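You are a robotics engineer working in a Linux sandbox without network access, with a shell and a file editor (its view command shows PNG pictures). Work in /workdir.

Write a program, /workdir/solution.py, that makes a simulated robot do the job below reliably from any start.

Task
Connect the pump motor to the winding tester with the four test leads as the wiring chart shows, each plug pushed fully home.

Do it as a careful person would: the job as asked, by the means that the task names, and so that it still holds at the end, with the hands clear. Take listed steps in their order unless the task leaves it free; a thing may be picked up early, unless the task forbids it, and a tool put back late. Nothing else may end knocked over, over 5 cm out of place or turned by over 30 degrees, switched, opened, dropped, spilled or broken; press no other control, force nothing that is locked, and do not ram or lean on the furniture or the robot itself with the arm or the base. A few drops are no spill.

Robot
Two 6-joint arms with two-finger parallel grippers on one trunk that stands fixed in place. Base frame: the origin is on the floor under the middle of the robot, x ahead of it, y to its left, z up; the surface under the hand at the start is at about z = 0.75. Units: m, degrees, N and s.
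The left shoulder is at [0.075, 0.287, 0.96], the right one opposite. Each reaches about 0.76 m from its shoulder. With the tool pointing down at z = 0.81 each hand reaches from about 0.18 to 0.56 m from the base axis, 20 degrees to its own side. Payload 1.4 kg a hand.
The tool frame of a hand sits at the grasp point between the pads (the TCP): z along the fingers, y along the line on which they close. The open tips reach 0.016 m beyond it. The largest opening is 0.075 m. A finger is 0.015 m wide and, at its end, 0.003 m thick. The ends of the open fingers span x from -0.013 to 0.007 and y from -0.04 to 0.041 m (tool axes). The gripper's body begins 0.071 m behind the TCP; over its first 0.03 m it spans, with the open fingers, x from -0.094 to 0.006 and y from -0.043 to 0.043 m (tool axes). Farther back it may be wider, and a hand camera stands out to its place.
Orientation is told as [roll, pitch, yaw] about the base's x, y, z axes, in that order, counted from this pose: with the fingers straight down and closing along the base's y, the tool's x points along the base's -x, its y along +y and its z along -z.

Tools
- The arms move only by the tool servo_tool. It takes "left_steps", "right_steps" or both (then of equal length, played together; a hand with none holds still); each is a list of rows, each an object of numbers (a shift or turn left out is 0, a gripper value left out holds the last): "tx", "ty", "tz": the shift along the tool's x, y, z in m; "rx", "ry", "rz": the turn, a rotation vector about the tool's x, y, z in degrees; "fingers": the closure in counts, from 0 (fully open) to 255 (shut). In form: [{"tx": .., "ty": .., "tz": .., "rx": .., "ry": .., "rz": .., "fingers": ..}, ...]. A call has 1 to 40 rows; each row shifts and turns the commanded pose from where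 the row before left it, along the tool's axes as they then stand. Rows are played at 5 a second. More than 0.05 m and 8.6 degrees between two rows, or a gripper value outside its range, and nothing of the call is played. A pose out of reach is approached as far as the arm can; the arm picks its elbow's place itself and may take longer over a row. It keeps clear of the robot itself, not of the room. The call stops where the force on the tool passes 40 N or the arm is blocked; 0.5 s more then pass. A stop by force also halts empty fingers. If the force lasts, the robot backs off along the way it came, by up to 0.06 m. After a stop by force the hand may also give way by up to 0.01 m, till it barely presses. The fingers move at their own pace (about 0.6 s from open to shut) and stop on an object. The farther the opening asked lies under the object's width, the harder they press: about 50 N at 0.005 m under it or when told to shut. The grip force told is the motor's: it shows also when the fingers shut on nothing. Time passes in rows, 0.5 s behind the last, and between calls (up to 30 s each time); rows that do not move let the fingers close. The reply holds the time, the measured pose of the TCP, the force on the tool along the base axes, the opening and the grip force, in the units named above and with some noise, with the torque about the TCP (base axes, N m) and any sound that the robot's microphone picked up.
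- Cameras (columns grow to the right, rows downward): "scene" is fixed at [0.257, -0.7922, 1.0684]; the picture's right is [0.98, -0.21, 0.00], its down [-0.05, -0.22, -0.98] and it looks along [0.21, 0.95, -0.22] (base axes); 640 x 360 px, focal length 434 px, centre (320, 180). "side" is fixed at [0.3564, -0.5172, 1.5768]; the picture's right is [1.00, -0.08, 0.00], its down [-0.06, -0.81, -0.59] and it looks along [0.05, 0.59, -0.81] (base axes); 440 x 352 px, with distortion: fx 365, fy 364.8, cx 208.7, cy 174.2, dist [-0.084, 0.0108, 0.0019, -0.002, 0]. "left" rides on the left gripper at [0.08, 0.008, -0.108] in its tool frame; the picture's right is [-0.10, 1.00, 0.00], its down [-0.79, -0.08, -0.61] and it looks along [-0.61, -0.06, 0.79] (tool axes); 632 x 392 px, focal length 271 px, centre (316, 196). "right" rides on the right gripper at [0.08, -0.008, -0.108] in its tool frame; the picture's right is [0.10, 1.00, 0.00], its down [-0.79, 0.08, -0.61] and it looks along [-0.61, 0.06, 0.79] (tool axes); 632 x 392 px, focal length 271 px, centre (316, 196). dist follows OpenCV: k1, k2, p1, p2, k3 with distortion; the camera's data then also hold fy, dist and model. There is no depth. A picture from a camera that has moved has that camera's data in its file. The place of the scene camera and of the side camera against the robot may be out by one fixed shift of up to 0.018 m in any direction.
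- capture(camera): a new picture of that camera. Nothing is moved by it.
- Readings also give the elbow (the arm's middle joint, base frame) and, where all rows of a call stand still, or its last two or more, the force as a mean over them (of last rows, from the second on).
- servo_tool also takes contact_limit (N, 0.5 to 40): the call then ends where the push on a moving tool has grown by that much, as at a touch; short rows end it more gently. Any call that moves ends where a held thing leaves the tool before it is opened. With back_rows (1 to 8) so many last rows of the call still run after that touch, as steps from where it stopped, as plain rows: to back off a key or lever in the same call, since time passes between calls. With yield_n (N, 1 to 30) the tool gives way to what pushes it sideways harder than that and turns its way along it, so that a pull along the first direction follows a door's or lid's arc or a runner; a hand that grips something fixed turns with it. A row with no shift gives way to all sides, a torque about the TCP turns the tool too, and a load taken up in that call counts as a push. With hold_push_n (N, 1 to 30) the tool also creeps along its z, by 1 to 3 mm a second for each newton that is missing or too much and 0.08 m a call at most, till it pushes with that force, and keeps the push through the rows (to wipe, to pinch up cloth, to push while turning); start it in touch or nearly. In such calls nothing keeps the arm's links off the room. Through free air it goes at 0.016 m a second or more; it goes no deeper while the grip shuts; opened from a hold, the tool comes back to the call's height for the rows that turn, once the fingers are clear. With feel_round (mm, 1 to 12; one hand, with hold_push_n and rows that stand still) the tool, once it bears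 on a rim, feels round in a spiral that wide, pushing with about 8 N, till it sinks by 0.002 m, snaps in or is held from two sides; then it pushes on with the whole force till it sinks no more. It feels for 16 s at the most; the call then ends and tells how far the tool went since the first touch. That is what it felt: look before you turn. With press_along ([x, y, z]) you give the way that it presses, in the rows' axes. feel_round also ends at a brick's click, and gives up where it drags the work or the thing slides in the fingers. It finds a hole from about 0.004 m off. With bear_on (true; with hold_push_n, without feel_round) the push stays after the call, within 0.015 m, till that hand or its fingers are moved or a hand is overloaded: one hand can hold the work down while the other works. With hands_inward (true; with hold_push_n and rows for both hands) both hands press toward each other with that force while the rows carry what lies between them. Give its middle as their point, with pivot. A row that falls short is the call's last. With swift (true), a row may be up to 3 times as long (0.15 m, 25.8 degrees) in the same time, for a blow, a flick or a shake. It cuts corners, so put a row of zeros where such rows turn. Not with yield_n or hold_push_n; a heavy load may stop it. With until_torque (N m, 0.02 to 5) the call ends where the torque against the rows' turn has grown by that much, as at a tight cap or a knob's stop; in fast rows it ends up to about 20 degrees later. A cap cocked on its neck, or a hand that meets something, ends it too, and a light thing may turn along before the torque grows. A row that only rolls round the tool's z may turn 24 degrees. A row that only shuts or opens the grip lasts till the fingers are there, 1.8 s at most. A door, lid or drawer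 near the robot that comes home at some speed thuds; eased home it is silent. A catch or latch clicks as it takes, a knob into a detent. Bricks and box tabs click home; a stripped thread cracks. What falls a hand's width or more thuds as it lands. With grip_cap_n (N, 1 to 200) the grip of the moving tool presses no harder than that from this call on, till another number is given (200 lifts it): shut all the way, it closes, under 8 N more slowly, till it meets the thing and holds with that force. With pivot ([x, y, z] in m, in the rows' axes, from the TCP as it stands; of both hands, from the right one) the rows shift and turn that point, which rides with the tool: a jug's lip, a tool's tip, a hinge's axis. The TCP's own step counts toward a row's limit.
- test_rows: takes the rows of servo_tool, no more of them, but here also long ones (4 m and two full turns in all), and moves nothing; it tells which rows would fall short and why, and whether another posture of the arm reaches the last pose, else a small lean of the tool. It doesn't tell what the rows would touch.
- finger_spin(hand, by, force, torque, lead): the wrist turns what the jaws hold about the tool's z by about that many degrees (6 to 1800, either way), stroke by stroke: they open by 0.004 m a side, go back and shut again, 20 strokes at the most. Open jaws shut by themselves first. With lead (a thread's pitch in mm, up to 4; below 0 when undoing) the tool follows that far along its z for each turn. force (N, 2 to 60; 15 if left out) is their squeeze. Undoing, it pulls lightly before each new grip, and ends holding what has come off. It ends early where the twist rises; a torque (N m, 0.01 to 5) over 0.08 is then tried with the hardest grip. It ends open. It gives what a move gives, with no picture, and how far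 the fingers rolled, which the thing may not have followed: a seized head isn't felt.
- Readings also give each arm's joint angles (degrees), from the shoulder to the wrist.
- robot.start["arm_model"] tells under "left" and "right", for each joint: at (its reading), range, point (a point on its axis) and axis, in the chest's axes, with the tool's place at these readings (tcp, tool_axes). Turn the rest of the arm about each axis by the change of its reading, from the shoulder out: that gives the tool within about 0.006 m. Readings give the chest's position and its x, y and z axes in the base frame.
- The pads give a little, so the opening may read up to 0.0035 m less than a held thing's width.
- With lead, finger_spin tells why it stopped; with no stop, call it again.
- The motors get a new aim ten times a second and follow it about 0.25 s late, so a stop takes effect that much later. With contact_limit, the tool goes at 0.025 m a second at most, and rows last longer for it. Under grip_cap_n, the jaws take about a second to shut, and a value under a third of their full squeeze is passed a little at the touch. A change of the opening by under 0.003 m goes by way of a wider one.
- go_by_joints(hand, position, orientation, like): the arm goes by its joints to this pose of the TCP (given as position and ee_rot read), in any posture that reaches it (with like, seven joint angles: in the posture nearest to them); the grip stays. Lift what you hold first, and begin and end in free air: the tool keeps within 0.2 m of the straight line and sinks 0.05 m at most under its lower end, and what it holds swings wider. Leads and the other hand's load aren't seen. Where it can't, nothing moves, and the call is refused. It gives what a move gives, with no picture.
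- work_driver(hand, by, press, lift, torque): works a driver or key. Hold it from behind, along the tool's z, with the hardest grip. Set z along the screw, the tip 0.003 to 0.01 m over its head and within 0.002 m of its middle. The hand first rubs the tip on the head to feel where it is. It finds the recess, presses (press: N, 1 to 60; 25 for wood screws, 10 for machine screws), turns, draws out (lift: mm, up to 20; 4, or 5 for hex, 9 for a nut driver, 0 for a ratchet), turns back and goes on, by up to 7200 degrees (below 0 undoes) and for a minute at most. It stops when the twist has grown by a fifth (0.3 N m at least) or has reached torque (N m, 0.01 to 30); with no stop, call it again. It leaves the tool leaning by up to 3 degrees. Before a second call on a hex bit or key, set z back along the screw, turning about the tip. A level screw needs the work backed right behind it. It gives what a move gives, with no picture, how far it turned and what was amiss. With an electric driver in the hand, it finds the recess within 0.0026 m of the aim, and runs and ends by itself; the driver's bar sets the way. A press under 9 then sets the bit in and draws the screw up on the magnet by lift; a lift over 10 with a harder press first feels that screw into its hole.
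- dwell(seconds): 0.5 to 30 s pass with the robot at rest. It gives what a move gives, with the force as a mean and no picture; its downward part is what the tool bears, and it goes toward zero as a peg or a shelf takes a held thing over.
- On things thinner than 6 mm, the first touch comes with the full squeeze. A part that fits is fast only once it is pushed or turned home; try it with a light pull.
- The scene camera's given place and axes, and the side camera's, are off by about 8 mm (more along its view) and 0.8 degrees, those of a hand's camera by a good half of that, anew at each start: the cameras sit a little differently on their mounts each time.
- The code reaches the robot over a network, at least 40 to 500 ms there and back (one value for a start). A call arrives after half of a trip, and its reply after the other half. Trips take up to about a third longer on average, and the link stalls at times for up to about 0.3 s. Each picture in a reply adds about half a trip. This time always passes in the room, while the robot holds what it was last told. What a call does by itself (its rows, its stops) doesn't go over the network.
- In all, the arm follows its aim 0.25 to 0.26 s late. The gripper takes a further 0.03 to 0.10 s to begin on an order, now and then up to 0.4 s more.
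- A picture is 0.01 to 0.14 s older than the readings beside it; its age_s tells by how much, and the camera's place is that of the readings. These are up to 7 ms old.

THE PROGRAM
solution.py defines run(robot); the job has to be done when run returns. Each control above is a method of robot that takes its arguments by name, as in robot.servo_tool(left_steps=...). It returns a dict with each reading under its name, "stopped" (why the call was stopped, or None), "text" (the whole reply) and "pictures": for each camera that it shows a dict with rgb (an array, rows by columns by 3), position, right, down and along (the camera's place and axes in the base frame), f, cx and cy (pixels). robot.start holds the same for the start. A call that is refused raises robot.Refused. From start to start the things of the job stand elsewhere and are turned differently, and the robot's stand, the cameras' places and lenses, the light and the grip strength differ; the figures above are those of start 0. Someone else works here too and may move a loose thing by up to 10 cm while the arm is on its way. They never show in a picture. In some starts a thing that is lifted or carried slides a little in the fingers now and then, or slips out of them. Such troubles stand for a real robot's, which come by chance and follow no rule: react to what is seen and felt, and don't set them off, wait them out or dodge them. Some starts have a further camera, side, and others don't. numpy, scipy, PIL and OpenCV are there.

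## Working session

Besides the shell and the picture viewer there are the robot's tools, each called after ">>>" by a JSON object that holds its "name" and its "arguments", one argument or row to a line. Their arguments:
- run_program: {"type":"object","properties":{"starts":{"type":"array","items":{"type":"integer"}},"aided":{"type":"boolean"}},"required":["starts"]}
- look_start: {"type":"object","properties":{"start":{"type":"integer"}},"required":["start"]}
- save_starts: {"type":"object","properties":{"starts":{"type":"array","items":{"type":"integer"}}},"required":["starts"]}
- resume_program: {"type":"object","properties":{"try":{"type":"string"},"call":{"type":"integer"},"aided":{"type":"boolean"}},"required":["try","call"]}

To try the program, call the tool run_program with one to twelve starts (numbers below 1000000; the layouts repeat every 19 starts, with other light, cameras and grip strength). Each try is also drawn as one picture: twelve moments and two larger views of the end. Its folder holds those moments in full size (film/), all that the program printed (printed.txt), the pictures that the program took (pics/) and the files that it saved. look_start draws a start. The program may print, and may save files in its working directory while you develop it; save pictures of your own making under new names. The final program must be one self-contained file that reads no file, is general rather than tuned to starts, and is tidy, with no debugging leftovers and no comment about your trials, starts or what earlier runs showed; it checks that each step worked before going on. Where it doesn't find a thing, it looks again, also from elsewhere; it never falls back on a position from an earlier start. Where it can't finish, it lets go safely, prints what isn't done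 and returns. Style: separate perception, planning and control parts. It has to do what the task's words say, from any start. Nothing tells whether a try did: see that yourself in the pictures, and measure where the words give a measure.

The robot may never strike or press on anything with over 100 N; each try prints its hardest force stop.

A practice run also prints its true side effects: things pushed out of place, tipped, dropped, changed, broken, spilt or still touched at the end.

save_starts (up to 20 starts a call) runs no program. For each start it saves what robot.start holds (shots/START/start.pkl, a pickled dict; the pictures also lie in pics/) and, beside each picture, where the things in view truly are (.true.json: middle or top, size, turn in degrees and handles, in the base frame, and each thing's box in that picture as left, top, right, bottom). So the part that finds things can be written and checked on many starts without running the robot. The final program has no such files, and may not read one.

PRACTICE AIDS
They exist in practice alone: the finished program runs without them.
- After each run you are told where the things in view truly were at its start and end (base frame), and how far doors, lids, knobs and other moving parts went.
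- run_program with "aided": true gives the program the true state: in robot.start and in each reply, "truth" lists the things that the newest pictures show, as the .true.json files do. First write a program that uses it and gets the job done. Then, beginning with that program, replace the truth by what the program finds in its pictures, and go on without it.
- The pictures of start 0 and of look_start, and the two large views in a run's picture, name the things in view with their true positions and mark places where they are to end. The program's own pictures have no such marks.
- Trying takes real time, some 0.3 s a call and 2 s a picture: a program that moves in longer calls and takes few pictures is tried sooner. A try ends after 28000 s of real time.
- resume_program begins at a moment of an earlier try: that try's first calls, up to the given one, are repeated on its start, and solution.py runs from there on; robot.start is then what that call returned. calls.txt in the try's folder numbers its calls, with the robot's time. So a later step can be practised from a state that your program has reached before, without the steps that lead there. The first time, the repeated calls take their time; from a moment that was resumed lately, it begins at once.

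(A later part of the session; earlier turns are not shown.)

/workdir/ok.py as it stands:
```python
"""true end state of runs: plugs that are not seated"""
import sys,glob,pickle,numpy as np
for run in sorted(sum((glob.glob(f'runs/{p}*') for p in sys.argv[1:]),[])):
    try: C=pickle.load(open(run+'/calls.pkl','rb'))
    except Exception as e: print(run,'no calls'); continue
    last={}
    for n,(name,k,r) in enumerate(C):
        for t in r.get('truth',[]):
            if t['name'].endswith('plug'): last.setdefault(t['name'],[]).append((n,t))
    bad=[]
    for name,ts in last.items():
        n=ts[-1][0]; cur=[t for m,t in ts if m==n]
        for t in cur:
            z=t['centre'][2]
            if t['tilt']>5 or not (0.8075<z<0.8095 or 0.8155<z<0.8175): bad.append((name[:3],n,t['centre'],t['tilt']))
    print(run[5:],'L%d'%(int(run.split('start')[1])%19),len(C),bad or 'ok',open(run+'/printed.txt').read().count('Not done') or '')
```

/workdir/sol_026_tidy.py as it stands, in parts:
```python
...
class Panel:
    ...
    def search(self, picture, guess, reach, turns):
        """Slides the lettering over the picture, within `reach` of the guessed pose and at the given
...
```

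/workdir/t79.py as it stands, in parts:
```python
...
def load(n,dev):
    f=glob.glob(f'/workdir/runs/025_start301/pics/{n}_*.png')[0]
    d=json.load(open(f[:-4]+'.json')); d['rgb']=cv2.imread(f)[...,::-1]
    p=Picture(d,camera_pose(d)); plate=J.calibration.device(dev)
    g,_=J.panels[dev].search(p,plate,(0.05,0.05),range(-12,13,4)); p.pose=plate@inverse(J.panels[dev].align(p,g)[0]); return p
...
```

>>> {"name": "run_program", "arguments": {
  "starts": [309,310,311,312,313,314,318,320,321,328,331,332],
  "aided": true
}}

```text
start 309: the program ran to its end; ended at 994 s after 450 calls; force stops 0; side effects: none; picture: runs/026_start309/film.png
truly, at the start (base frame, m): red test lead middle [0.357, 0.303, 0.753]; red test plug middle [0.31, 0.143, 0.756], turned 171.0 degrees; red test plug middle [0.351, 0.139, 0.756], turned 175.0 degrees; blue test lead middle [0.444, -0.227, 0.753]; blue test plug middle [0.427, -0.063, 0.756], turned -2.0 degrees; blue test plug middle [0.471, -0.064, 0.756], turned -2.0 degrees; yellow test lead middle [0.389, 0.269, 0.754]; yellow test plug middle [0.394, 0.103, 0.756], turned -171.0 degrees; yellow test plug middle [0.437, 0.111, 0.756], turned -169.0 degrees; green test lead middle [0.422, -0.157, 0.753]; green test plug middle [0.4, 0.008, 0.756], turned -1.0 degrees; green test plug middle [0.444, 0.008, 0.756], turned -1.0 degrees
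truly, at the end (base frame, m): red test lead middle [0.526, 0.157, 0.816]; red test plug middle [0.559, 0.01, 0.816], turned 28.0 degrees; red test plug middle [0.552, 0.23, 0.808], turned 91.0 degrees; blue test lead middle [0.529, 0.112, 0.824]; blue test plug middle [0.552, 0.31, 0.808], turned 121.0 degrees; blue test plug middle [0.559, -0.03, 0.816], turned 88.0 degrees; yellow test lead middle [0.529, 0.095, 0.821]; yellow test plug middle [0.559, -0.07, 0.816], turned 30.0 degrees; yellow test plug middle [0.552, 0.19, 0.808], turned 120.0 degrees; green test lead middle [0.526, 0.053, 0.825]; green test plug middle [0.559, -0.11, 0.817], turned -24.0 degrees; green test plug middle [0.552, 0.27, 0.808], turned -122.0 degrees

start 310: the program ran to its end; ended at 683 s after 403 calls; force stops 0; side effects: none; picture: runs/026_start310/film.png
truly, at the start (base frame, m): red test lead middle [0.345, 0.127, 0.753]; red test plug middle [0.277, -0.022, 0.756], turned 162.0 degrees; red test plug middle [0.316, -0.034, 0.756], turned 177.0 degrees; blue test lead middle [0.273, -0.284, 0.752]; blue test plug middle [0.265, -0.119, 0.756], turned -5.0 degrees; blue test plug middle [0.309, -0.122, 0.756], turned -5.0 degrees; yellow test lead middle [0.392, 0.121, 0.753]; yellow test plug middle [0.363, -0.043, 0.756], turned 174.0 degrees; yellow test plug middle [0.406, -0.044, 0.756], turned 177.0 degrees; green test lead middle [0.38, -0.302, 0.753]; green test plug middle [0.363, -0.137, 0.756], turned -2.0 degrees; green test plug middle [0.407, -0.138, 0.756], turned -2.0 degrees
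truly, at the end (base frame, m): red test lead middle [0.493, -0.028, 0.834]; red test plug middle [0.502, 0.08, 0.808], turned -30.0 degrees; red test plug middle [0.509, -0.14, 0.816], turned -57.0 degrees; blue test lead middle [0.499, -0.029, 0.838]; blue test plug middle [0.509, -0.18, 0.816], turned 87.0 degrees; blue test plug middle [0.502, 0.16, 0.808], turned 92.0 degrees; yellow test lead middle [0.448, -0.074, 0.817]; yellow test plug middle [0.509, -0.22, 0.816], turned 111.0 degrees; yellow test plug middle [0.502, 0.04, 0.808], turned -88.0 degrees; green test lead middle [0.49, -0.088, 0.839]; green test plug middle [0.509, -0.26, 0.816], turned 90.0 degrees; green test plug middle [0.502, 0.12, 0.808], turned 92.0 degrees

start 311: the program ran to its end; ended at 672 s after 396 calls; force stops 0; side effects: none; picture: runs/026_start311/film.png
truly, at the start (base frame, m): red test lead middle [0.329, 0.217, 0.752]; red test plug middle [0.315, 0.052, 0.756], turned -177.0 degrees; red test plug middle [0.359, 0.055, 0.756], turned -177.0 degrees; blue test lead middle [0.376, -0.286, 0.753]; blue test plug middle [0.323, -0.13, 0.756], turned 11.0 degrees; blue test plug middle [0.366, -0.121, 0.756], turned 11.0 degrees; yellow test lead middle [0.425, 0.322, 0.753]; yellow test plug middle [0.39, 0.16, 0.756], turned 175.0 degrees; yellow test plug middle [0.433, 0.156, 0.756], turned 175.0 degrees; green test lead middle [0.466, -0.114, 0.753]; green test plug middle [0.44, 0.034, 0.756], turned 24.0 degrees; green test plug middle [0.48, 0.052, 0.756], turned 24.0 degrees
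truly, at the end (base frame, m): red test lead middle [0.524, 0.064, 0.808]; red test plug middle [0.559, -0.04, 0.816], turned -117.0 degrees; red test plug middle [0.552, 0.18, 0.808], turned 96.0 degrees; blue test lead middle [0.535, 0.063, 0.824]; blue test plug middle [0.552, 0.26, 0.808], turned 148.0 degrees; blue test plug middle [0.559, -0.08, 0.816], turned 91.0 degrees; yellow test lead middle [0.535, 0.055, 0.823]; yellow test plug middle [0.559, -0.12, 0.816], turned 31.0 degrees; yellow test plug middle [0.552, 0.14, 0.808], turned 90.0 degrees; green test lead middle [0.531, 0.01, 0.83]; green test plug middle [0.552, 0.22, 0.808], turned 105.0 degrees; green test plug middle [0.559, -0.16, 0.816], turned 89.0 degrees

start 312: the program ran to its end; ended at 956 s after 559 calls; force stops 2, the hardest at 45 N; side effects: none; picture: runs/026_start312/film.png
truly, at the start (base frame, m): red test lead middle [0.329, 0.122, 0.754]; red test plug middle [0.266, -0.03, 0.756], turned 171.0 degrees; red test plug middle [0.309, -0.043, 0.756], turned 164.0 degrees; blue test lead middle [0.31, -0.278, 0.753]; blue test plug middle [0.262, -0.12, 0.756], turned 8.0 degrees; blue test plug middle [0.306, -0.113, 0.756], turned 8.0 degrees; yellow test lead middle [0.296, 0.125, 0.753]; yellow test plug middle [0.367, -0.024, 0.757], turned -144.0 degrees; yellow test plug middle [0.41, 0.003, 0.757], turned -146.0 degrees; green test lead middle [0.333, -0.405, 0.753]; green test plug middle [0.357, -0.241, 0.757], turned -15.0 degrees; green test plug middle [0.399, -0.254, 0.756], turned -16.0 degrees
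truly, at the end (base frame, m): red test lead middle [0.576, -0.035, 0.835]; red test plug middle [0.502, 0.08, 0.808], turned 29.0 degrees; red test plug middle [0.509, -0.14, 0.816], turned 121.0 degrees; blue test lead middle [0.582, -0.014, 0.845]; blue test plug middle [0.509, -0.18, 0.816], turned 23.0 degrees; blue test plug middle [0.502, 0.16, 0.808], turned 61.0 degrees; yellow test lead middle [0.464, -0.086, 0.808]; yellow test plug middle [0.502, 0.04, 0.808], turned 121.0 degrees; yellow test plug middle [0.509, -0.22, 0.816], turned 61.0 degrees; green test lead middle [0.486, -0.088, 0.83]; green test plug middle [0.502, 0.12, 0.808], turned 150.0 degrees; green test plug middle [0.509, -0.26, 0.816], turned 60.0 degrees

start 313: the program ran to its end; ended at 625 s after 379 calls; force stops 0; side effects: none; picture: runs/026_start313/film.png
truly, at the start (base frame, m): red test lead middle [0.37, 0.274, 0.753]; red test plug middle [0.326, 0.115, 0.756], turned 172.0 degrees; red test plug middle [0.369, 0.109, 0.756], turned 172.0 degrees; blue test lead middle [0.437, -0.113, 0.753]; blue test plug middle [0.415, 0.05, 0.756], turned 3.0 degrees; blue test plug middle [0.459, 0.052, 0.756], turned 2.0 degrees; yellow test lead middle [0.446, 0.302, 0.753]; yellow test plug middle [0.411, 0.14, 0.756], turned 175.0 degrees; yellow test plug middle [0.455, 0.136, 0.756], turned 175.0 degrees; green test lead middle [0.491, -0.221, 0.753]; green test plug middle [0.429, -0.067, 0.756], turned 12.0 degrees; green test plug middle [0.472, -0.056, 0.756], turned 14.0 degrees
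truly, at the end (base frame, m): red test lead middle [0.54, 0.09, 0.82]; red test plug middle [0.552, 0.18, 0.808], turned 89.0 degrees; red test plug middle [0.559, -0.04, 0.816], turned 90.0 degrees; blue test lead middle [0.549, 0.078, 0.846]; blue test plug middle [0.552, 0.26, 0.808], turned 60.0 degrees; blue test plug middle [0.559, -0.08, 0.816], turned -30.0 degrees; yellow test lead middle [0.548, 0.066, 0.837]; yellow test plug middle [0.552, 0.14, 0.808], turned 91.0 degrees; yellow test plug middle [0.559, -0.119, 0.816], turned -177.0 degrees; green test lead middle [0.562, -0.003, 0.852]; green test plug middle [0.552, 0.22, 0.808], turned 117.0 degrees; green test plug middle [0.559, -0.16, 0.816], turned -90.0 degrees

start 314: the program ran to its end; ended at 698 s after 373 calls; force stops 0; side effects: none; picture: runs/026_start314/film.png
truly, at the start (base frame, m): red test lead middle [0.35, 0.187, 0.753]; red test plug middle [0.315, 0.025, 0.756], turned 176.0 degrees; red test plug middle [0.359, 0.022, 0.756], turned 176.0 degrees; blue test lead middle [0.379, -0.371, 0.754]; blue test plug middle [0.371, -0.21, 0.757], turned -6.0 degrees; blue test plug middle [0.41, -0.205, 0.757], turned -12.0 degrees; yellow test lead middle [0.405, 0.056, 0.753]; yellow test plug middle [0.324, -0.083, 0.756], turned 148.0 degrees; yellow test plug middle [0.361, -0.107, 0.756], turned 148.0 degrees; green test lead middle [0.388, -0.275, 0.753]; green test plug middle [0.427, -0.116, 0.756], turned -16.0 degrees; green test plug middle [0.469, -0.129, 0.756], turned -18.0 degrees
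truly, at the end (base frame, m): red test lead middle [0.523, -0.001, 0.814]; red test plug middle [0.559, -0.14, 0.816], turned 28.0 degrees; red test plug middle [0.552, 0.08, 0.808], turned 90.0 degrees; blue test lead middle [0.515, -0.029, 0.821]; blue test plug middle [0.559, -0.18, 0.816], turned 73.0 degrees; blue test plug middle [0.552, 0.16, 0.809], turned 60.0 degrees; yellow test lead middle [0.534, -0.056, 0.825]; yellow test plug middle [0.559, -0.22, 0.816], turned 30.0 degrees; yellow test plug middle [0.552, 0.04, 0.808], turned 91.0 degrees; green test lead middle [0.537, -0.092, 0.829]; green test plug middle [0.559, -0.26, 0.816], turned 19.0 degrees; green test plug middle [0.552, 0.12, 0.808], turned -31.0 degrees

start 318: the program ran to its end; ended at 740 s after 405 calls; force stops 0; side effects: none; picture: runs/026_start318/film.png
truly, at the start (base frame, m): red test lead middle [0.362, 0.249, 0.753]; red test plug middle [0.375, 0.104, 0.756], turned 171.0 degrees; red test plug middle [0.418, 0.097, 0.756], turned 171.0 degrees; blue test lead middle [0.348, -0.139, 0.753]; blue test plug middle [0.319, 0.027, 0.756], turned 3.0 degrees; blue test plug middle [0.364, 0.022, 0.756], turned -4.0 degrees; yellow test lead middle [0.452, 0.331, 0.753]; yellow test plug middle [0.393, 0.176, 0.756], turned 167.0 degrees; yellow test plug middle [0.436, 0.166, 0.756], turned 167.0 degrees; green test lead middle [0.41, -0.188, 0.753]; green test plug middle [0.431, -0.026, 0.756], turned -12.0 degrees; green test plug middle [0.475, -0.034, 0.756], turned -20.0 degrees
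truly, at the end (base frame, m): red test lead middle [0.518, 0.142, 0.803]; red test plug middle [0.559, 0.01, 0.816], turned 90.0 degrees; red test plug middle [0.552, 0.23, 0.808], turned 84.0 degrees; blue test lead middle [0.557, 0.098, 0.837]; blue test plug middle [0.559, -0.03, 0.816], turned 89.0 degrees; blue test plug middle [0.552, 0.31, 0.808], turned 88.0 degrees; yellow test lead middle [0.533, 0.095, 0.82]; yellow test plug middle [0.559, -0.07, 0.816], turned -57.0 degrees; yellow test plug middle [0.552, 0.19, 0.808], turned -31.0 degrees; green test lead middle [0.554, 0.07, 0.833]; green test plug middle [0.559, -0.11, 0.816], turned 88.0 degrees; green test plug middle [0.552, 0.27, 0.808], turned 74.0 degrees

start 320: the program ran to its end; ended at 847 s after 489 calls; force stops 0; side effects: none; picture: runs/026_start320/film.png
truly, at the start (base frame, m): red test lead middle [0.396, 0.214, 0.754]; red test plug middle [0.319, 0.071, 0.756], turned 173.0 degrees; red test plug middle [0.365, 0.05, 0.757], turned 163.0 degrees; blue test lead middle [0.389, -0.308, 0.753]; blue test plug middle [0.328, -0.154, 0.756], turned 14.0 degrees; blue test plug middle [0.371, -0.144, 0.756], turned 11.0 degrees; yellow test lead middle [0.373, 0.21, 0.754]; yellow test plug middle [0.413, 0.047, 0.756], turned -157.0 degrees; yellow test plug middle [0.452, 0.067, 0.757], turned -158.0 degrees; green test lead middle [0.445, -0.313, 0.753]; green test plug middle [0.42, -0.151, 0.756], turned 10.0 degrees; green test plug middle [0.464, -0.148, 0.756], turned 0.0 degrees
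truly, at the end (base frame, m): red test lead middle [0.563, 0.01, 0.836]; red test plug middle [0.559, -0.09, 0.816], turned -158.0 degrees; red test plug middle [0.552, 0.13, 0.808], turned 40.0 degrees; blue test lead middle [0.526, 0.043, 0.837]; blue test plug middle [0.552, 0.21, 0.808], turned 160.0 degrees; blue test plug middle [0.559, -0.13, 0.816], turned 141.0 degrees; yellow test lead middle [0.536, -0.084, 0.807]; yellow test plug middle [0.559, -0.17, 0.816], turned 136.0 degrees; yellow test plug middle [0.552, 0.09, 0.808], turned -1.0 degrees; green test lead middle [0.51, -0.01, 0.834]; green test plug middle [0.552, 0.17, 0.808], turned 65.0 degrees; green test plug middle [0.559, -0.21, 0.816], turned -32.0 degrees

start 321: the program ran to its end; ended at 670 s after 414 calls; force stops 0; side effects: none; picture: runs/026_start321/film.png
truly, at the start (base frame, m): red test lead middle [0.393, 0.163, 0.753]; red test plug middle [0.318, 0.016, 0.756], turned 161.0 degrees; red test plug middle [0.359, 0.001, 0.756], turned 161.0 degrees; blue test lead middle [0.277, -0.339, 0.744]; blue test plug middle [0.327, -0.182, 0.756], turned -26.0 degrees; blue test plug middle [0.367, -0.201, 0.756], turned -26.0 degrees; yellow test lead middle [0.35, 0.084, 0.753]; yellow test plug middle [0.315, -0.073, 0.756], turned 173.0 degrees; yellow test plug middle [0.358, -0.079, 0.756], turned 173.0 degrees; green test lead middle [0.417, -0.233, 0.753]; green test plug middle [0.405, -0.065, 0.756], turned -15.0 degrees; green test plug middle [0.447, -0.077, 0.756], turned -15.0 degrees
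truly, at the end (base frame, m): red test lead middle [0.527, 0.002, 0.818]; red test plug middle [0.559, -0.14, 0.816], turned 25.0 degrees; red test plug middle [0.552, 0.08, 0.808], turned 93.0 degrees; blue test lead middle [0.532, -0.039, 0.824]; blue test plug middle [0.552, 0.16, 0.808], turned 151.0 degrees; blue test plug middle [0.559, -0.18, 0.816], turned 89.0 degrees; yellow test lead middle [0.521, -0.036, 0.81]; yellow test plug middle [0.559, -0.219, 0.816], turned 91.0 degrees; yellow test plug middle [0.552, 0.04, 0.808], turned 120.0 degrees; green test lead middle [0.532, -0.095, 0.833]; green test plug middle [0.552, 0.12, 0.808], turned 89.0 degrees; green test plug middle [0.559, -0.26, 0.816], turned 90.0 degrees

start 328: the program ran to its end; ended at 691 s after 417 calls; force stops 0; side effects: none; picture: runs/026_start328/film.png
truly, at the start (base frame, m): red test lead middle [0.357, 0.303, 0.753]; red test plug middle [0.31, 0.143, 0.756], turned 171.0 degrees; red test plug middle [0.351, 0.139, 0.756], turned 175.0 degrees; blue test lead middle [0.444, -0.227, 0.753]; blue test plug middle [0.427, -0.063, 0.756], turned -2.0 degrees; blue test plug middle [0.471, -0.064, 0.756], turned -2.0 degrees; yellow test lead middle [0.389, 0.269, 0.754]; yellow test plug middle [0.394, 0.103, 0.756], turned -171.0 degrees; yellow test plug middle [0.437, 0.111, 0.756], turned -169.0 degrees; green test lead middle [0.422, -0.156, 0.753]; green test plug middle [0.4, 0.008, 0.756], turned -1.0 degrees; green test plug middle [0.444, 0.008, 0.756], turned -1.0 degrees
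truly, at the end (base frame, m): red test lead middle [0.526, 0.148, 0.817]; red test plug middle [0.559, 0.01, 0.816], turned 33.0 degrees; red test plug middle [0.552, 0.23, 0.808], turned 91.0 degrees; blue test lead middle [0.529, 0.111, 0.825]; blue test plug middle [0.552, 0.31, 0.808], turned 119.0 degrees; blue test plug middle [0.559, -0.03, 0.816], turned 89.0 degrees; yellow test lead middle [0.528, 0.117, 0.816]; yellow test plug middle [0.552, 0.19, 0.808], turned -145.0 degrees; yellow test plug middle [0.559, -0.069, 0.816], turned -150.0 degrees; green test lead middle [0.524, 0.058, 0.825]; green test plug middle [0.559, -0.11, 0.817], turned -57.0 degrees; green test plug middle [0.552, 0.27, 0.808], turned -92.0 degrees

start 331: the program ran to its end; ended at 964 s after 482 calls; force stops 0; side effects: none; picture: runs/026_start331/film.png
truly, at the start (base frame, m): red test lead middle [0.329, 0.122, 0.754]; red test plug middle [0.266, -0.03, 0.756], turned 171.0 degrees; red test plug middle [0.309, -0.043, 0.756], turned 164.0 degrees; blue test lead middle [0.31, -0.278, 0.753]; blue test plug middle [0.262, -0.12, 0.756], turned 8.0 degrees; blue test plug middle [0.306, -0.113, 0.756], turned 8.0 degrees; yellow test lead middle [0.296, 0.125, 0.753]; yellow test plug middle [0.367, -0.024, 0.757], turned -144.0 degrees; yellow test plug middle [0.41, 0.003, 0.757], turned -146.0 degrees; green test lead middle [0.333, -0.405, 0.753]; green test plug middle [0.357, -0.241, 0.757], turned -15.0 degrees; green test plug middle [0.399, -0.254, 0.756], turned -16.0 degrees
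truly, at the end (base frame, m): red test lead middle [0.552, -0.039, 0.836]; red test plug middle [0.502, 0.08, 0.808], turned 32.0 degrees; red test plug middle [0.509, -0.14, 0.816], turned 120.0 degrees; blue test lead middle [0.559, -0.006, 0.863]; blue test plug middle [0.502, 0.16, 0.808], turned -32.0 degrees; blue test plug middle [0.509, -0.18, 0.816], turned 30.0 degrees; yellow test lead middle [0.484, -0.062, 0.82]; yellow test plug middle [0.502, 0.04, 0.808], turned 120.0 degrees; yellow test plug middle [0.509, -0.22, 0.816], turned 72.0 degrees; green test lead middle [0.476, -0.079, 0.855]; green test plug middle [0.509, -0.26, 0.816], turned 86.0 degrees; green test plug middle [0.502, 0.12, 0.808], turned 152.0 degrees

start 332: the program ran to its end; ended at 769 s after 406 calls; force stops 0; side effects: none; picture: runs/026_start332/film.png
truly, at the start (base frame, m): red test lead middle [0.37, 0.274, 0.753]; red test plug middle [0.326, 0.114, 0.756], turned 172.0 degrees; red test plug middle [0.369, 0.108, 0.756], turned 172.0 degrees; blue test lead middle [0.437, -0.113, 0.753]; blue test plug middle [0.416, 0.05, 0.756], turned 2.0 degrees; blue test plug middle [0.459, 0.052, 0.756], turned 2.0 degrees; yellow test lead middle [0.446, 0.301, 0.753]; yellow test plug middle [0.411, 0.139, 0.756], turned 175.0 degrees; yellow test plug middle [0.455, 0.136, 0.756], turned 175.0 degrees; green test lead middle [0.491, -0.221, 0.753]; green test plug middle [0.429, -0.067, 0.756], turned 12.0 degrees; green test plug middle [0.472, -0.057, 0.756], turned 14.0 degrees
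truly, at the end (base frame, m): red test lead middle [0.545, 0.092, 0.821]; red test plug middle [0.552, 0.18, 0.808], turned 91.0 degrees; red test plug middle [0.559, -0.04, 0.816], turned 92.0 degrees; blue test lead middle [0.523, 0.064, 0.82]; blue test plug middle [0.552, 0.26, 0.808], turned 125.0 degrees; blue test plug middle [0.559, -0.08, 0.816], turned 90.0 degrees; yellow test lead middle [0.541, 0.058, 0.821]; yellow test plug middle [0.552, 0.14, 0.808], turned 87.0 degrees; yellow test plug middle [0.559, -0.12, 0.816], turned -178.0 degrees; green test lead middle [0.541, 0.01, 0.826]; green test plug middle [0.559, -0.16, 0.816], turned 87.0 degrees; green test plug middle [0.552, 0.22, 0.808], turned 91.0 degrees
```

```bash
cd /workdir && python3 ok.py 026 && ./sm.sh 026_start312 026_start309 026_start331 026_start320 026_start314 | cut -c1-260; for r in runs/026*; do echo $r $(grep inspected $r/trace.txt | sed 's/np.float64//g' | python3 -c "
import sys,re
for l in sys.stdin:
    m=re.search(r\"\('(\w+)', '(\w+)'\) (\[.*\]) (\w+)\",l); v=eval(m[3].replace('inf','9.999'))
    print(m[1][0]+m[2][0]+':'+','.join('-' if h is None else '%.1f'%(1000*h) for h in v),end=' ')
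"); done
```

```text
026_start309 L5 451 ok 
026_start310 L6 404 ok 
026_start311 L7 397 ok 
026_start312 L8 560 ok 
026_start313 L9 380 ok 
026_start314 L10 374 ok 
026_start318 L14 406 ok 
026_start320 L16 490 ok 
026_start321 L17 415 ok 
026_start328 L5 418 ok 
026_start331 L8 483 ok 
026_start332 L9 407 ok 
== 026_start312 [559] END 2004.4456 180.1938
UNTANGLE(red yello left True) 
[23] yellow-m L c5.1: 
[34] red-t R c2.8: laid 11 O 17! FSTOP62 23 HOME 
[78] red-m R c0.5: 11 O 17! 23 HOME 
[111] yellow-t L c4.7 MOVE: laid 
[127] yellow-m L c4.5 MOVE: laid 
[144] yellow-m L c1.1: 11 O 17! 23 HOME 
[178] yellow-t L c0.5: <192:the plug has slid in the fingers> laid 
[201] yellow-t L c7.2 MOVE: laid 
[218] yellow-t R c3.0: <223:a finger came down on something> 
[227] yellow-t R c5.0: <233:a finger came down on something> 
[252] FETCH yellow-t L c15.5: laid 
[270] yellow-t R c3.3: 11 x<299:the plug has slid in the fingers> laid 
[308] yellow-t R c4.0: 11 O 17 23! <338:the plug is not home> 
   [344] reseat 11 17 23 23 FSTOP353 25 HOME UNTANGLE(blue green right True) 
[363] green-t R c0.0: 
[374] blue-m L c5.1: laid <390:the plug sits badly in the fingers> laid 
[399] blue-t L c0.1: 11 O 17! 23 HOME 
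[433] blue-m L c4.2: 11 O 17! 23 HOME 
[467] green-m R c4.1 MOVE: laid 
[483] green-t R c1.3: 11 O 17! 23 HOME 
[519] green-m R c0.1: 11 O 17! 23 HOME
== 026_start309 [450] END 1735.802 146.213
UNTANGLE(red yello left False) 
[23] yellow-m L c0.0: laid 
[41] red-m L c1.0: 11 O 17! 23 HOME 
[77] red-t L c3.0: 11 O 17! 23 HOME 
[112] yellow-t L c3.6 MOVE: laid 
[128] yellow-m L c3.5: 11 O 17! 23 HOME 
[160] yellow-t L c0.0: 11 O 17! 23 HOME UNTANGLE(blue green right False) 
[195] green-t R c0.5: laid 
[213] blue-t R c0.0: 11 O 17! 23 HOME 
[245] blue-m R c7.6 MOVE: laid 
[261] blue-m L c3.1: 11 O 17! 23 HOME 
[295] green-m R c4.8 MOVE: laid 
[311] green-t R c2.3: 11 O 17 23! HOME 
[345] green-m L c3.2: 11 O 17 23! HOME 
   [390] reseat 
   [406] reseat 
   [422] reseat 
   [438] reseat
== 026_start331 [482] END 1910.3403 200.4712
UNTANGLE(red yello left True) 
[23] yellow-m L c5.1: 
[34] red-t R c2.8: laid 11 O 17! 23 HOME 
[74] red-m R c0.0: 11 O 17! 23 HOME 
[106] yellow-t L c4.7 MOVE: laid 
[123] yellow-m L c4.6 MOVE: laid 
[139] yellow-m L c1.0: 11 O 17 23! HOME 
[171] yellow-t L c0.5: 11 O 17! 23 HOME UNTANGLE(blue green right True) 
[206] green-t R c0.0: 
[216] blue-m L c5.1: laid <231:the plug sits badly in the fingers> laid 
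[240] blue-t L c0.1: LOST248 <248:the hand did not arrive> 
[253] blue-t L c1.1: 11 O 17! 23 HOME 
[288] blue-m L c1.4: 11 O 17! 23 HOME 
[322] green-m R c4.1 MOVE: laid 
[340] green-t R c1.2: <343:the plug is not where it was> 
[347] green-t R c3.2: <350:the plug is not where it was> 
[354] green-t R c11.0: 11 O 17! 23 HOME 
[403] FETCH green-m R c15.9: laid 
[417] green-m R c3.1: <420:the plug is not where it was> 
[424] green-m R c6.9 MOVE: laid 
[442] green-m R c3.4: 11 O 17! 23 HOME
== 026_start320 [489] END 1877.3682 144.2356
UNTANGLE(red yello left True) 
[23] yellow-m L c1.8: 
[33] red-t R c5.1: laid <47:the plug sits badly in the fingers> laid 
[55] red-m R c1.3: 11 O 17! 23 HOME 
[105] FETCH red-t L c16.0: laid 
[135] FETCH red-t R c15.6: laid 
[151] red-t R c3.5: 11 O 17! 23 HOME 
[185] yellow-t L c4.4 MOVE: laid 
[202] yellow-m L c4.0: <211:the plug did not come up> 
[216] yellow-m L c5.4: 11 x11 O 17! 23 HOME 
[258] yellow-t L c0.8: 11 O 17! 23 HOME UNTANGLE(blue green right True) 
[293] green-t R c0.0: 
[303] blue-m L c5.6: laid <316:the plug sits badly in the fingers> laid 
[325] blue-t R c0.0: 11 O 17! 23 HOME 
[358] blue-m L c1.3: 11 O 17! 23 HOME 
[392] green-m R c4.0 MOVE: laid 
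[408] green-t R c1.0: 11 O 17! 23 HOME 
[446] green-m R c3.2: 11 O 17! 23 HOME
== 026_start314 [373] END 1490.831 96.8235
[23] red-m L c3.3: 11 O 17! 23 HOME 
[56] red-t L c3.0: 11 O 17! 23 HOME 
[91] yellow-m L c0.0: 11 O 17! 23 HOME 
[126] yellow-t R c1.9: 11 O 17! 23 HOME UNTANGLE(blue green right True) 
[160] green-t R c0.3: 
[171] blue-m L c7.0: laid <185:the plug sits badly in the fingers> laid 
[194] blue-t L c0.9: 11 O 17! 23 HOME 
[229] blue-m L c3.5: 11 x11 x11 O 17 23! HOME 
[285] green-m R c3.7 MOVE: laid 
[301] green-t R c1.5: 11 O 17! 23 HOME 
[334] green-m R c0.0: 11 O 17! 23 HOME
runs/026_start309 rm:-1.2,-0.8,-0.6 ym:-,9999.0,-1.1 bm:0.1,-,0.8 gm:-0.6,-,- rt:-0.1 yt:0.3 bt:-0.3 gt:-0.3 rm:-1.2,-0.9,-0.5 ym:-,9999.0,- bm:0.2,-,0.8 gm:-0.8,-,- rt:-0.1 yt:0.3 bt:-0.3 gt:-0.3 rm:-1.2,-1.1,-1.0 ym:-,9999.0,- bm:-,-,0.1 gm:-0.4,-1.0,-0.2 rt:-0.1 yt:0.5 bt:-0.3 gt:-0.3 rm:-1.2,-0.9,-0.7 ym:-,9999.0,-1.1 bm:0.1,-,0.6 gm:-0.8,-,- rt:-0.2 yt:0.4 bt:-0.4 gt:-0.5 rm:-1.3,-0.9 ym:-,-0.9 bm:0.1,- gm:-,-1.0 rt:-0.1,- yt:0.3,-0.2 bt:-0.3,- gt:-,-0.3
runs/026_start310 rm:-0.8 ym:-0.1 bm:-0.1 gm:-0.9 rt:-,-,-0.7 yt:0.3,0.3,- bt:-0.4,-,- gt:-,-0.7,-
runs/026_start311 rm:-1.1,-0.9,-1.3 ym:-,-,-0.9 bm:-0.1,-,0.7 gm:-0.8,-,-0.2 rt:-,-0.3 yt:-,-0.2 bt:-0.5,-0.9 gt:-0.6,-0.7
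runs/026_start312 rm:-1.0,-0.8 ym:-,-0.3 bm:-0.1,- gm:-0.8,- rt:-,0.0 yt:-,0.3 bt:-,-0.4 gt:-0.2,0.2
runs/026_start313 rm:-1.2,-0.7,-0.9 ym:-,-,- bm:-,-,-0.3 gm:-0.7,-0.6,-0.9 rt:-,-0.3 yt:0.5,0.3 bt:-0.5,-0.4 gt:-0.4,0.5 rm:-1.2,-0.7,-1.0 ym:-,-,- bm:-,-,-0.1 gm:-0.5,-0.5,-0.9 rt:-,-0.4 yt:0.4,0.2 bt:-0.5,-0.3 gt:-0.4,0.5
runs/026_start314 rm:-0.9,-1.0 ym:-,-0.7 bm:0.8,- gm:-0.8,- rt:-,-0.3 yt:0.1,-0.7 bt:-0.6,- gt:-0.7,-
runs/026_start318 rm:-0.9 ym:-0.2 bm:-0.3 gm:-0.6 rt:-,-0.3,-0.1 yt:-0.5,-0.5,0.3 bt:-,-,- gt:-0.8,-0.5,- rm:-0.8,- ym:-,-0.8 bm:-0.4,- gm:-0.7,- rt:-,-0.5 yt:-1.1,-0.4 bt:-0.5,- gt:-0.7,0.1
runs/026_start320 rm:-0.6,-0.0 ym:-,-0.4 bm:0.1,- gm:-0.5,- rt:-,-0.4,0.9 yt:0.0,-0.0,-1.1 bt:-,-0.7,-0.6 gt:0.3,9999.0,-0.7
runs/026_start321 rm:-0.9,-1.0,- ym:-,-1.2,- bm:-,-,-0.5 gm:-0.3,-1.0,-0.9 rt:-0.4,- yt:-,0.4 bt:-0.5,- gt:-,-0.4
runs/026_start328 rm:-1.0,9999.0,-0.7 ym:-,-0.6,- bm:-0.3,-,0.0 gm:-0.9,-,- rt:-,-,-0.8 yt:0.2,0.2,- bt:-1.3,-0.7,-0.8 gt:-,-0.1,-
runs/026_start331 rm:-0.9,-0.7 ym:-,0.2 bm:0.0,- gm:-0.7,- rt:-,-0.1 yt:0.4,-0.7 bt:-0.7,-0.7 gt:-0.4,-
runs/026_start332 rm:-1.1,-0.9,-1.2 ym:-,-,- bm:-,-,-0.4 gm:-1.2,-0.9,-1.0 rt:-0.1,- yt:0.0,0.4 bt:-0.4,- gt:-,-0.8 rm:-1.0,-0.8,-1.1 ym:-,-,- bm:-,-,-0.5 gm:-1.4,-0.9,-1.1 rt:0.1,- yt:-0.0,-0.0 bt:-0.6,- gt:-,-0.7
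```

```bash
cd /workdir && grep -E "^\[(27[0-9]|28[0-2])\]" runs/026_start314/trace.txt | cut -c1-250; grep -h "seat (" runs/026_start309/trace.txt runs/026_start320/trace.txt runs/026_start328/trace.txt | awk '{if ($NF<0.76 && $(NF-1)>0.5) print}' | cut -c1-170; python3 - <<'EOF'
import pickle
for run,name,cond in (('026_start314','blue',lambda c:c[1]>0.1),('026_start309','green',lambda c:c[1]<-0.1),('026_start328','green',lambda c:c[1]<-0.1)):
    C=pickle.load(open(f'runs/{run}/calls.pkl','rb')); last=None
    for n,(nm,k,r) in enumerate(C):
        for t in r.get('truth',[]):
            if t['name']==name+' test plug' and t['centre'][2]>0.8 and t['centre'][0]>0.53 and cond(t['centre']):
                v=(t['centre'],t['tilt'],t.get('foot_top_z'))
                if v!=last: print(run,n,v); last=v
EOF
```

```text
[270]   servo ['left'] 3  t 491.7 [([0.5389, 0.1583, 0.8426], [-3.8, -0.2, 4.3], 0.0118)]  
[270] dipped [-0.3156  0.5178 -2.2074]
[271]   servo ['left'] 6  t 493.7 [([0.5346, 0.1574, 0.8328], [6.8, -1.3, 4.1], 0.0118)]  
[271] pushed 11 False [-4.473  -0.8129 -9.4707] [-0.1434  1.0763 -0.0184] [6.33, -1.18, 4.2]
[272]   capture left [('b', (0.551, 0.16, 0.815), 61.0, 3)]
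[272] anchor left motor 0.3377 [ 1.2469 -0.8739  3.4453  1.0473  6.092  -7.8443]
[273]   capture right []
[273] anchor right motor 0.9672 [-0.7067 -1.6383  1.1081  1.4025 -8.8783  0.1291]
[273] locate 0.0118 tip [-2.115  -0.5763 -6.5629] dir [-0.0156 -0.0021 -0.9999] seen [0.9377 0.9949 0.4708 0.8761] moved [ -0.0649  -1.0132  -0.4268   2.5513  -3.5291 523.5453]
[273] CAUGHT [-2.115  -0.5763 -6.5629]
[274]   servo ['left'] 3  t 496.9 [([0.5306, 0.157, 0.8257], [6.4, -0.8, 13.1], 0.0118)]  
[274] pushed 17 False [-3.9462 -0.3679 -6.8795] [-0.5073  0.5784 -0.0325] [6.77, -0.08, 12.08]
[275]   servo ['left'] 4  t 498.5 [([0.5286, 0.1561, 0.8194], [9.8, -1.0, 16.9], 0.0118)]  ['heard: snap']
[275] pushed 23 True [-1.9688 -0.8543 -6.1315] [-0.4599  0.3483  0.1466] [9.62, -0.84, 16.69]
[276]   servo ['left'] 8  t 500.9 [([0.5385, 0.1586, 0.8311], [-3.4, 1.0, 2.2], 0.0118)]  
[276] eased [-0.8177  0.8603 -0.4927] [-3.65, 0.72, 1.34]
[277]   servo ['left'] 1 {'grip_cap_n': 200} t 502.2 [([0.5395, 0.158, 0.8318], [-0.6, 0.4, 0.9], 0.0238)]  
[278]   servo ['left'] 3  t 503.6 [([0.504, 0.156, 0.8343], [1.9, 0.2, -0.8], 0.0238)]  
[279]   servo ['left'] 4  t 505.2 [([0.4648, 0.1564, 0.8738], [1.9, -0.6, -0.7], 0.0238)]  
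[280]   capture right [('b', (0.552, 0.16, 0.809), 59.0, 2)]
[280] anchor right motor 0.9654 [-0.729  -1.4746  0.8761  2.0184 -6.5564  0.3949]
[280] seat ('blue', 'motor') [-0.0184  0.0929  0.8817] [ 0.0101  0.0029 -0.9999] 0.9185 0.9548
[280] HOME ('blue', 'motor')
[281]   servo ['left'] 11  t 509.2 [([0.2953, 0.3368, 0.9931], [-1.4, -1.3, -1.7], 0.0238)]  
[282]   servo ['right'] 21  t 515.0 [([0.2917, -0.3403, 0.9997], [-1.1, 0.5, -0.4], 0.0014)]  
[380] seat ('yellow', 'motor') [-2.1797  3.6964 -2.9658] [-0.1405  0.1611 -0.9769] 1.0 0.7333
[396] seat ('yellow', 'motor') [-1.1401  2.4165 -2.9586] [-0.0779  0.09   -0.9929] 1.0 0.7351
[412] seat ('yellow', 'motor') [ 0.1434  1.7409 -3.8329] [-0.0132  0.0562 -0.9983] 1.0 0.732
[428] seat ('yellow', 'motor') [-2.1507  3.5464 -1.7604] [-0.1355  0.1542 -0.9787] 1.0 0.7434
[486] seat ('green', 'tester') [0.317  0.0998 1.2588] [ 0.0322  0.0203 -0.9993] 0.5934 0.7072
[407] seat ('red', 'motor') [-1.2801  0.8586 -0.4254] [-0.1     0.0614 -0.9931] 0.9585 0.6744
026_start314 239 ([0.548, 0.157, 0.844], 3, [0.819, 0.868])
026_start314 242 ([0.551, 0.161, 0.829], 3, [0.805, 0.854])
026_start314 245 ([0.551, 0.163, 0.826], 3, [0.801, 0.85])
026_start314 246 ([0.551, 0.163, 0.825], 3, [0.8, 0.849])
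026_start314 247 ([0.552, 0.163, 0.826], 3, [0.801, 0.85])
026_start314 248 ([0.556, 0.161, 0.822], 4, [0.797, 0.847])
026_start314 249 ([0.557, 0.161, 0.822], 4, [0.797, 0.846])
026_start314 252 ([0.553, 0.162, 0.822], 3, [0.798, 0.847])
026_start314 253 ([0.552, 0.162, 0.826], 3, [0.801, 0.85])
026_start314 256 ([0.55, 0.162, 0.826], 3, [0.801, 0.85])
026_start314 257 ([0.551, 0.162, 0.826], 3, [0.802, 0.851])
026_start314 258 ([0.551, 0.162, 0.827], 3, [0.802, 0.851])
026_start314 259 ([0.552, 0.161, 0.821], 3, [0.796, 0.845])
026_start314 260 ([0.552, 0.161, 0.82], 4, [0.796, 0.845])
026_start314 261 ([0.552, 0.161, 0.82], 3, [0.796, 0.845])
026_start314 263 ([0.552, 0.161, 0.825], 3, [0.801, 0.85])
026_start314 264 ([0.553, 0.161, 0.827], 3, [0.803, 0.852])
026_start314 268 ([0.551, 0.162, 0.826], 3, [0.801, 0.85])
026_start314 269 ([0.552, 0.161, 0.827], 3, [0.802, 0.851])
026_start314 270 ([0.552, 0.161, 0.821], 3, [0.797, 0.846])
026_start314 271 ([0.551, 0.16, 0.815], 3, [0.791, 0.839])
026_start314 274 ([0.55, 0.161, 0.813], 4, [0.788, 0.837])
026_start314 275 ([0.55, 0.161, 0.809], 5, [0.784, 0.834])
026_start314 276 ([0.551, 0.16, 0.809], 3, [0.784, 0.833])
026_start314 277 ([0.552, 0.16, 0.809], 2, [0.784, 0.833])
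026_start314 342 ([0.552, 0.16, 0.809], 1, [0.784, 0.833])
026_start314 344 ([0.552, 0.16, 0.809], 1, [0.785, 0.833])
026_start314 358 ([0.552, 0.16, 0.809], 2, [0.784, 0.833])
026_start309 321 ([0.555, -0.106, 0.853], 6, [0.828, 0.878])
026_start309 322 ([0.556, -0.106, 0.853], 6, [0.828, 0.878])
026_start309 324 ([0.558, -0.109, 0.835], 7, [0.81, 0.86])
026_start309 327 ([0.56, -0.111, 0.832], 7, [0.807, 0.857])
026_start309 328 ([0.56, -0.111, 0.831], 7, [0.806, 0.856])
026_start309 330 ([0.562, -0.11, 0.827], 6, [0.802, 0.852])
026_start309 331 ([0.562, -0.11, 0.823], 7, [0.798, 0.848])
026_start309 334 ([0.561, -0.11, 0.82], 6, [0.795, 0.845])
026_start309 335 ([0.561, -0.11, 0.816], 5, [0.792, 0.841])
026_start309 336 ([0.561, -0.11, 0.816], 6, [0.792, 0.841])
026_start309 337 ([0.56, -0.11, 0.817], 2, [0.792, 0.841])
026_start309 338 ([0.559, -0.11, 0.817], 1, [0.792, 0.841])
026_start309 369 ([0.559, -0.11, 0.817], 0, [0.792, 0.841])
026_start328 335 ([0.553, -0.106, 0.852], 6, [0.827, 0.877])
026_start328 337 ([0.554, -0.107, 0.852], 6, [0.827, 0.877])
026_start328 338 ([0.558, -0.111, 0.836], 7, [0.811, 0.861])
026_start328 341 ([0.559, -0.11, 0.831], 7, [0.806, 0.856])
026_start328 342 ([0.558, -0.111, 0.83], 7, [0.805, 0.855])
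026_start328 343 ([0.559, -0.11, 0.831], 7, [0.806, 0.856])
026_start328 344 ([0.562, -0.11, 0.827], 7, [0.802, 0.852])
026_start328 345 ([0.562, -0.11, 0.823], 7, [0.798, 0.848])
026_start328 348 ([0.561, -0.11, 0.821], 6, [0.796, 0.846])
026_start328 349 ([0.561, -0.11, 0.817], 6, [0.792, 0.841])
026_start328 350 ([0.561, -0.11, 0.816], 7, [0.792, 0.841])
026_start328 351 ([0.56, -0.11, 0.817], 2, [0.792, 0.841])
026_start328 352 ([0.559, -0.11, 0.817], 1, [0.792, 0.841])
026_start328 391 ([0.559, -0.11, 0.817], 1, [0.793, 0.841])
026_start328 397 ([0.559, -0.11, 0.817], 0, [0.793, 0.841])
```

```bash
cd /workdir && ls parts && wc -l parts/* && cat final.py && cat build.sh && ls runs | tail -15
```

```text
arms.py
calib.py
debug.py
facts.py
geo.py
harness.py
ink.py
job.py
panel.py
picture.py
plan.py
plugs.py
strands.py
   188 parts/arms.py
    77 parts/calib.py
    65 parts/debug.py
    50 parts/facts.py
   182 parts/geo.py
    27 parts/harness.py
    15 parts/ink.py
   605 parts/job.py
   142 parts/panel.py
   101 parts/picture.py
   475 parts/plan.py
   203 parts/plugs.py
    53 parts/strands.py
  2183 total
import re,subprocess,ast
subprocess.run(['./build.sh'])
out=[l for l in open('solution.py') if not re.match(r'\s*(trace|overlay)\(',l) and not l.rstrip().endswith('# debug')]
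s=''.join(out); ast.parse(s); open('solution.py','w').write(s)
tree=ast.parse(s)
# unused names
import collections
words=collections.Counter(re.findall(r'[A-Za-z_]\w*',s))
for n in ast.walk(tree):
    if isinstance(n,(ast.FunctionDef,ast.ClassDef)) and words[n.name]<2: print('unused def',n.name)
    if isinstance(n,(ast.Import,ast.ImportFrom)):
        for a in n.names:
            if words[a.asname or a.name]<2: print('unused import',a.name)
    if isinstance(n,ast.FunctionDef):
        loads={m.id for m in ast.walk(n) if isinstance(m,ast.Name) and isinstance(m.ctx,ast.Load)}
        for m in ast.walk(n):
            if isinstance(m,ast.Name) and isinstance(m.ctx,ast.Store) and m.id not in loads and m.id!='_': print('unused local',n.name,m.id)
        for a in n.args.args:
            if a.arg not in loads and a.arg!='self': print('unused arg',n.name,a.arg)
    if isinstance(n,ast.Attribute) and isinstance(n.ctx,ast.Store) and words[n.attr]<2: print('unused attr',n.attr)
for w,c in words.items():
    if w.isupper() and len(w)>3 and c<2 and re.search(r'\b%s\b[^\n]*= '%w,s): print('unused const',w)
print(len(out),'lines; longest',sorted(((len(l.rstrip()),i+1) for i,l in enumerate(out)),reverse=True)[:12])
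#!/bin/sh
# usage: build.sh main-part...
cd /workdir; cat parts/geo.py parts/facts.py parts/ink.py parts/picture.py parts/panel.py parts/plugs.py parts/strands.py parts/calib.py parts/plan.py parts/arms.py parts/job.py "$@" > solution.py
024_start218
025_start300
025_start301
026_start309
026_start310
026_start311
026_start312
026_start313
026_start314
026_start318
026_start320
026_start321
026_start328
026_start331
026_start332
```

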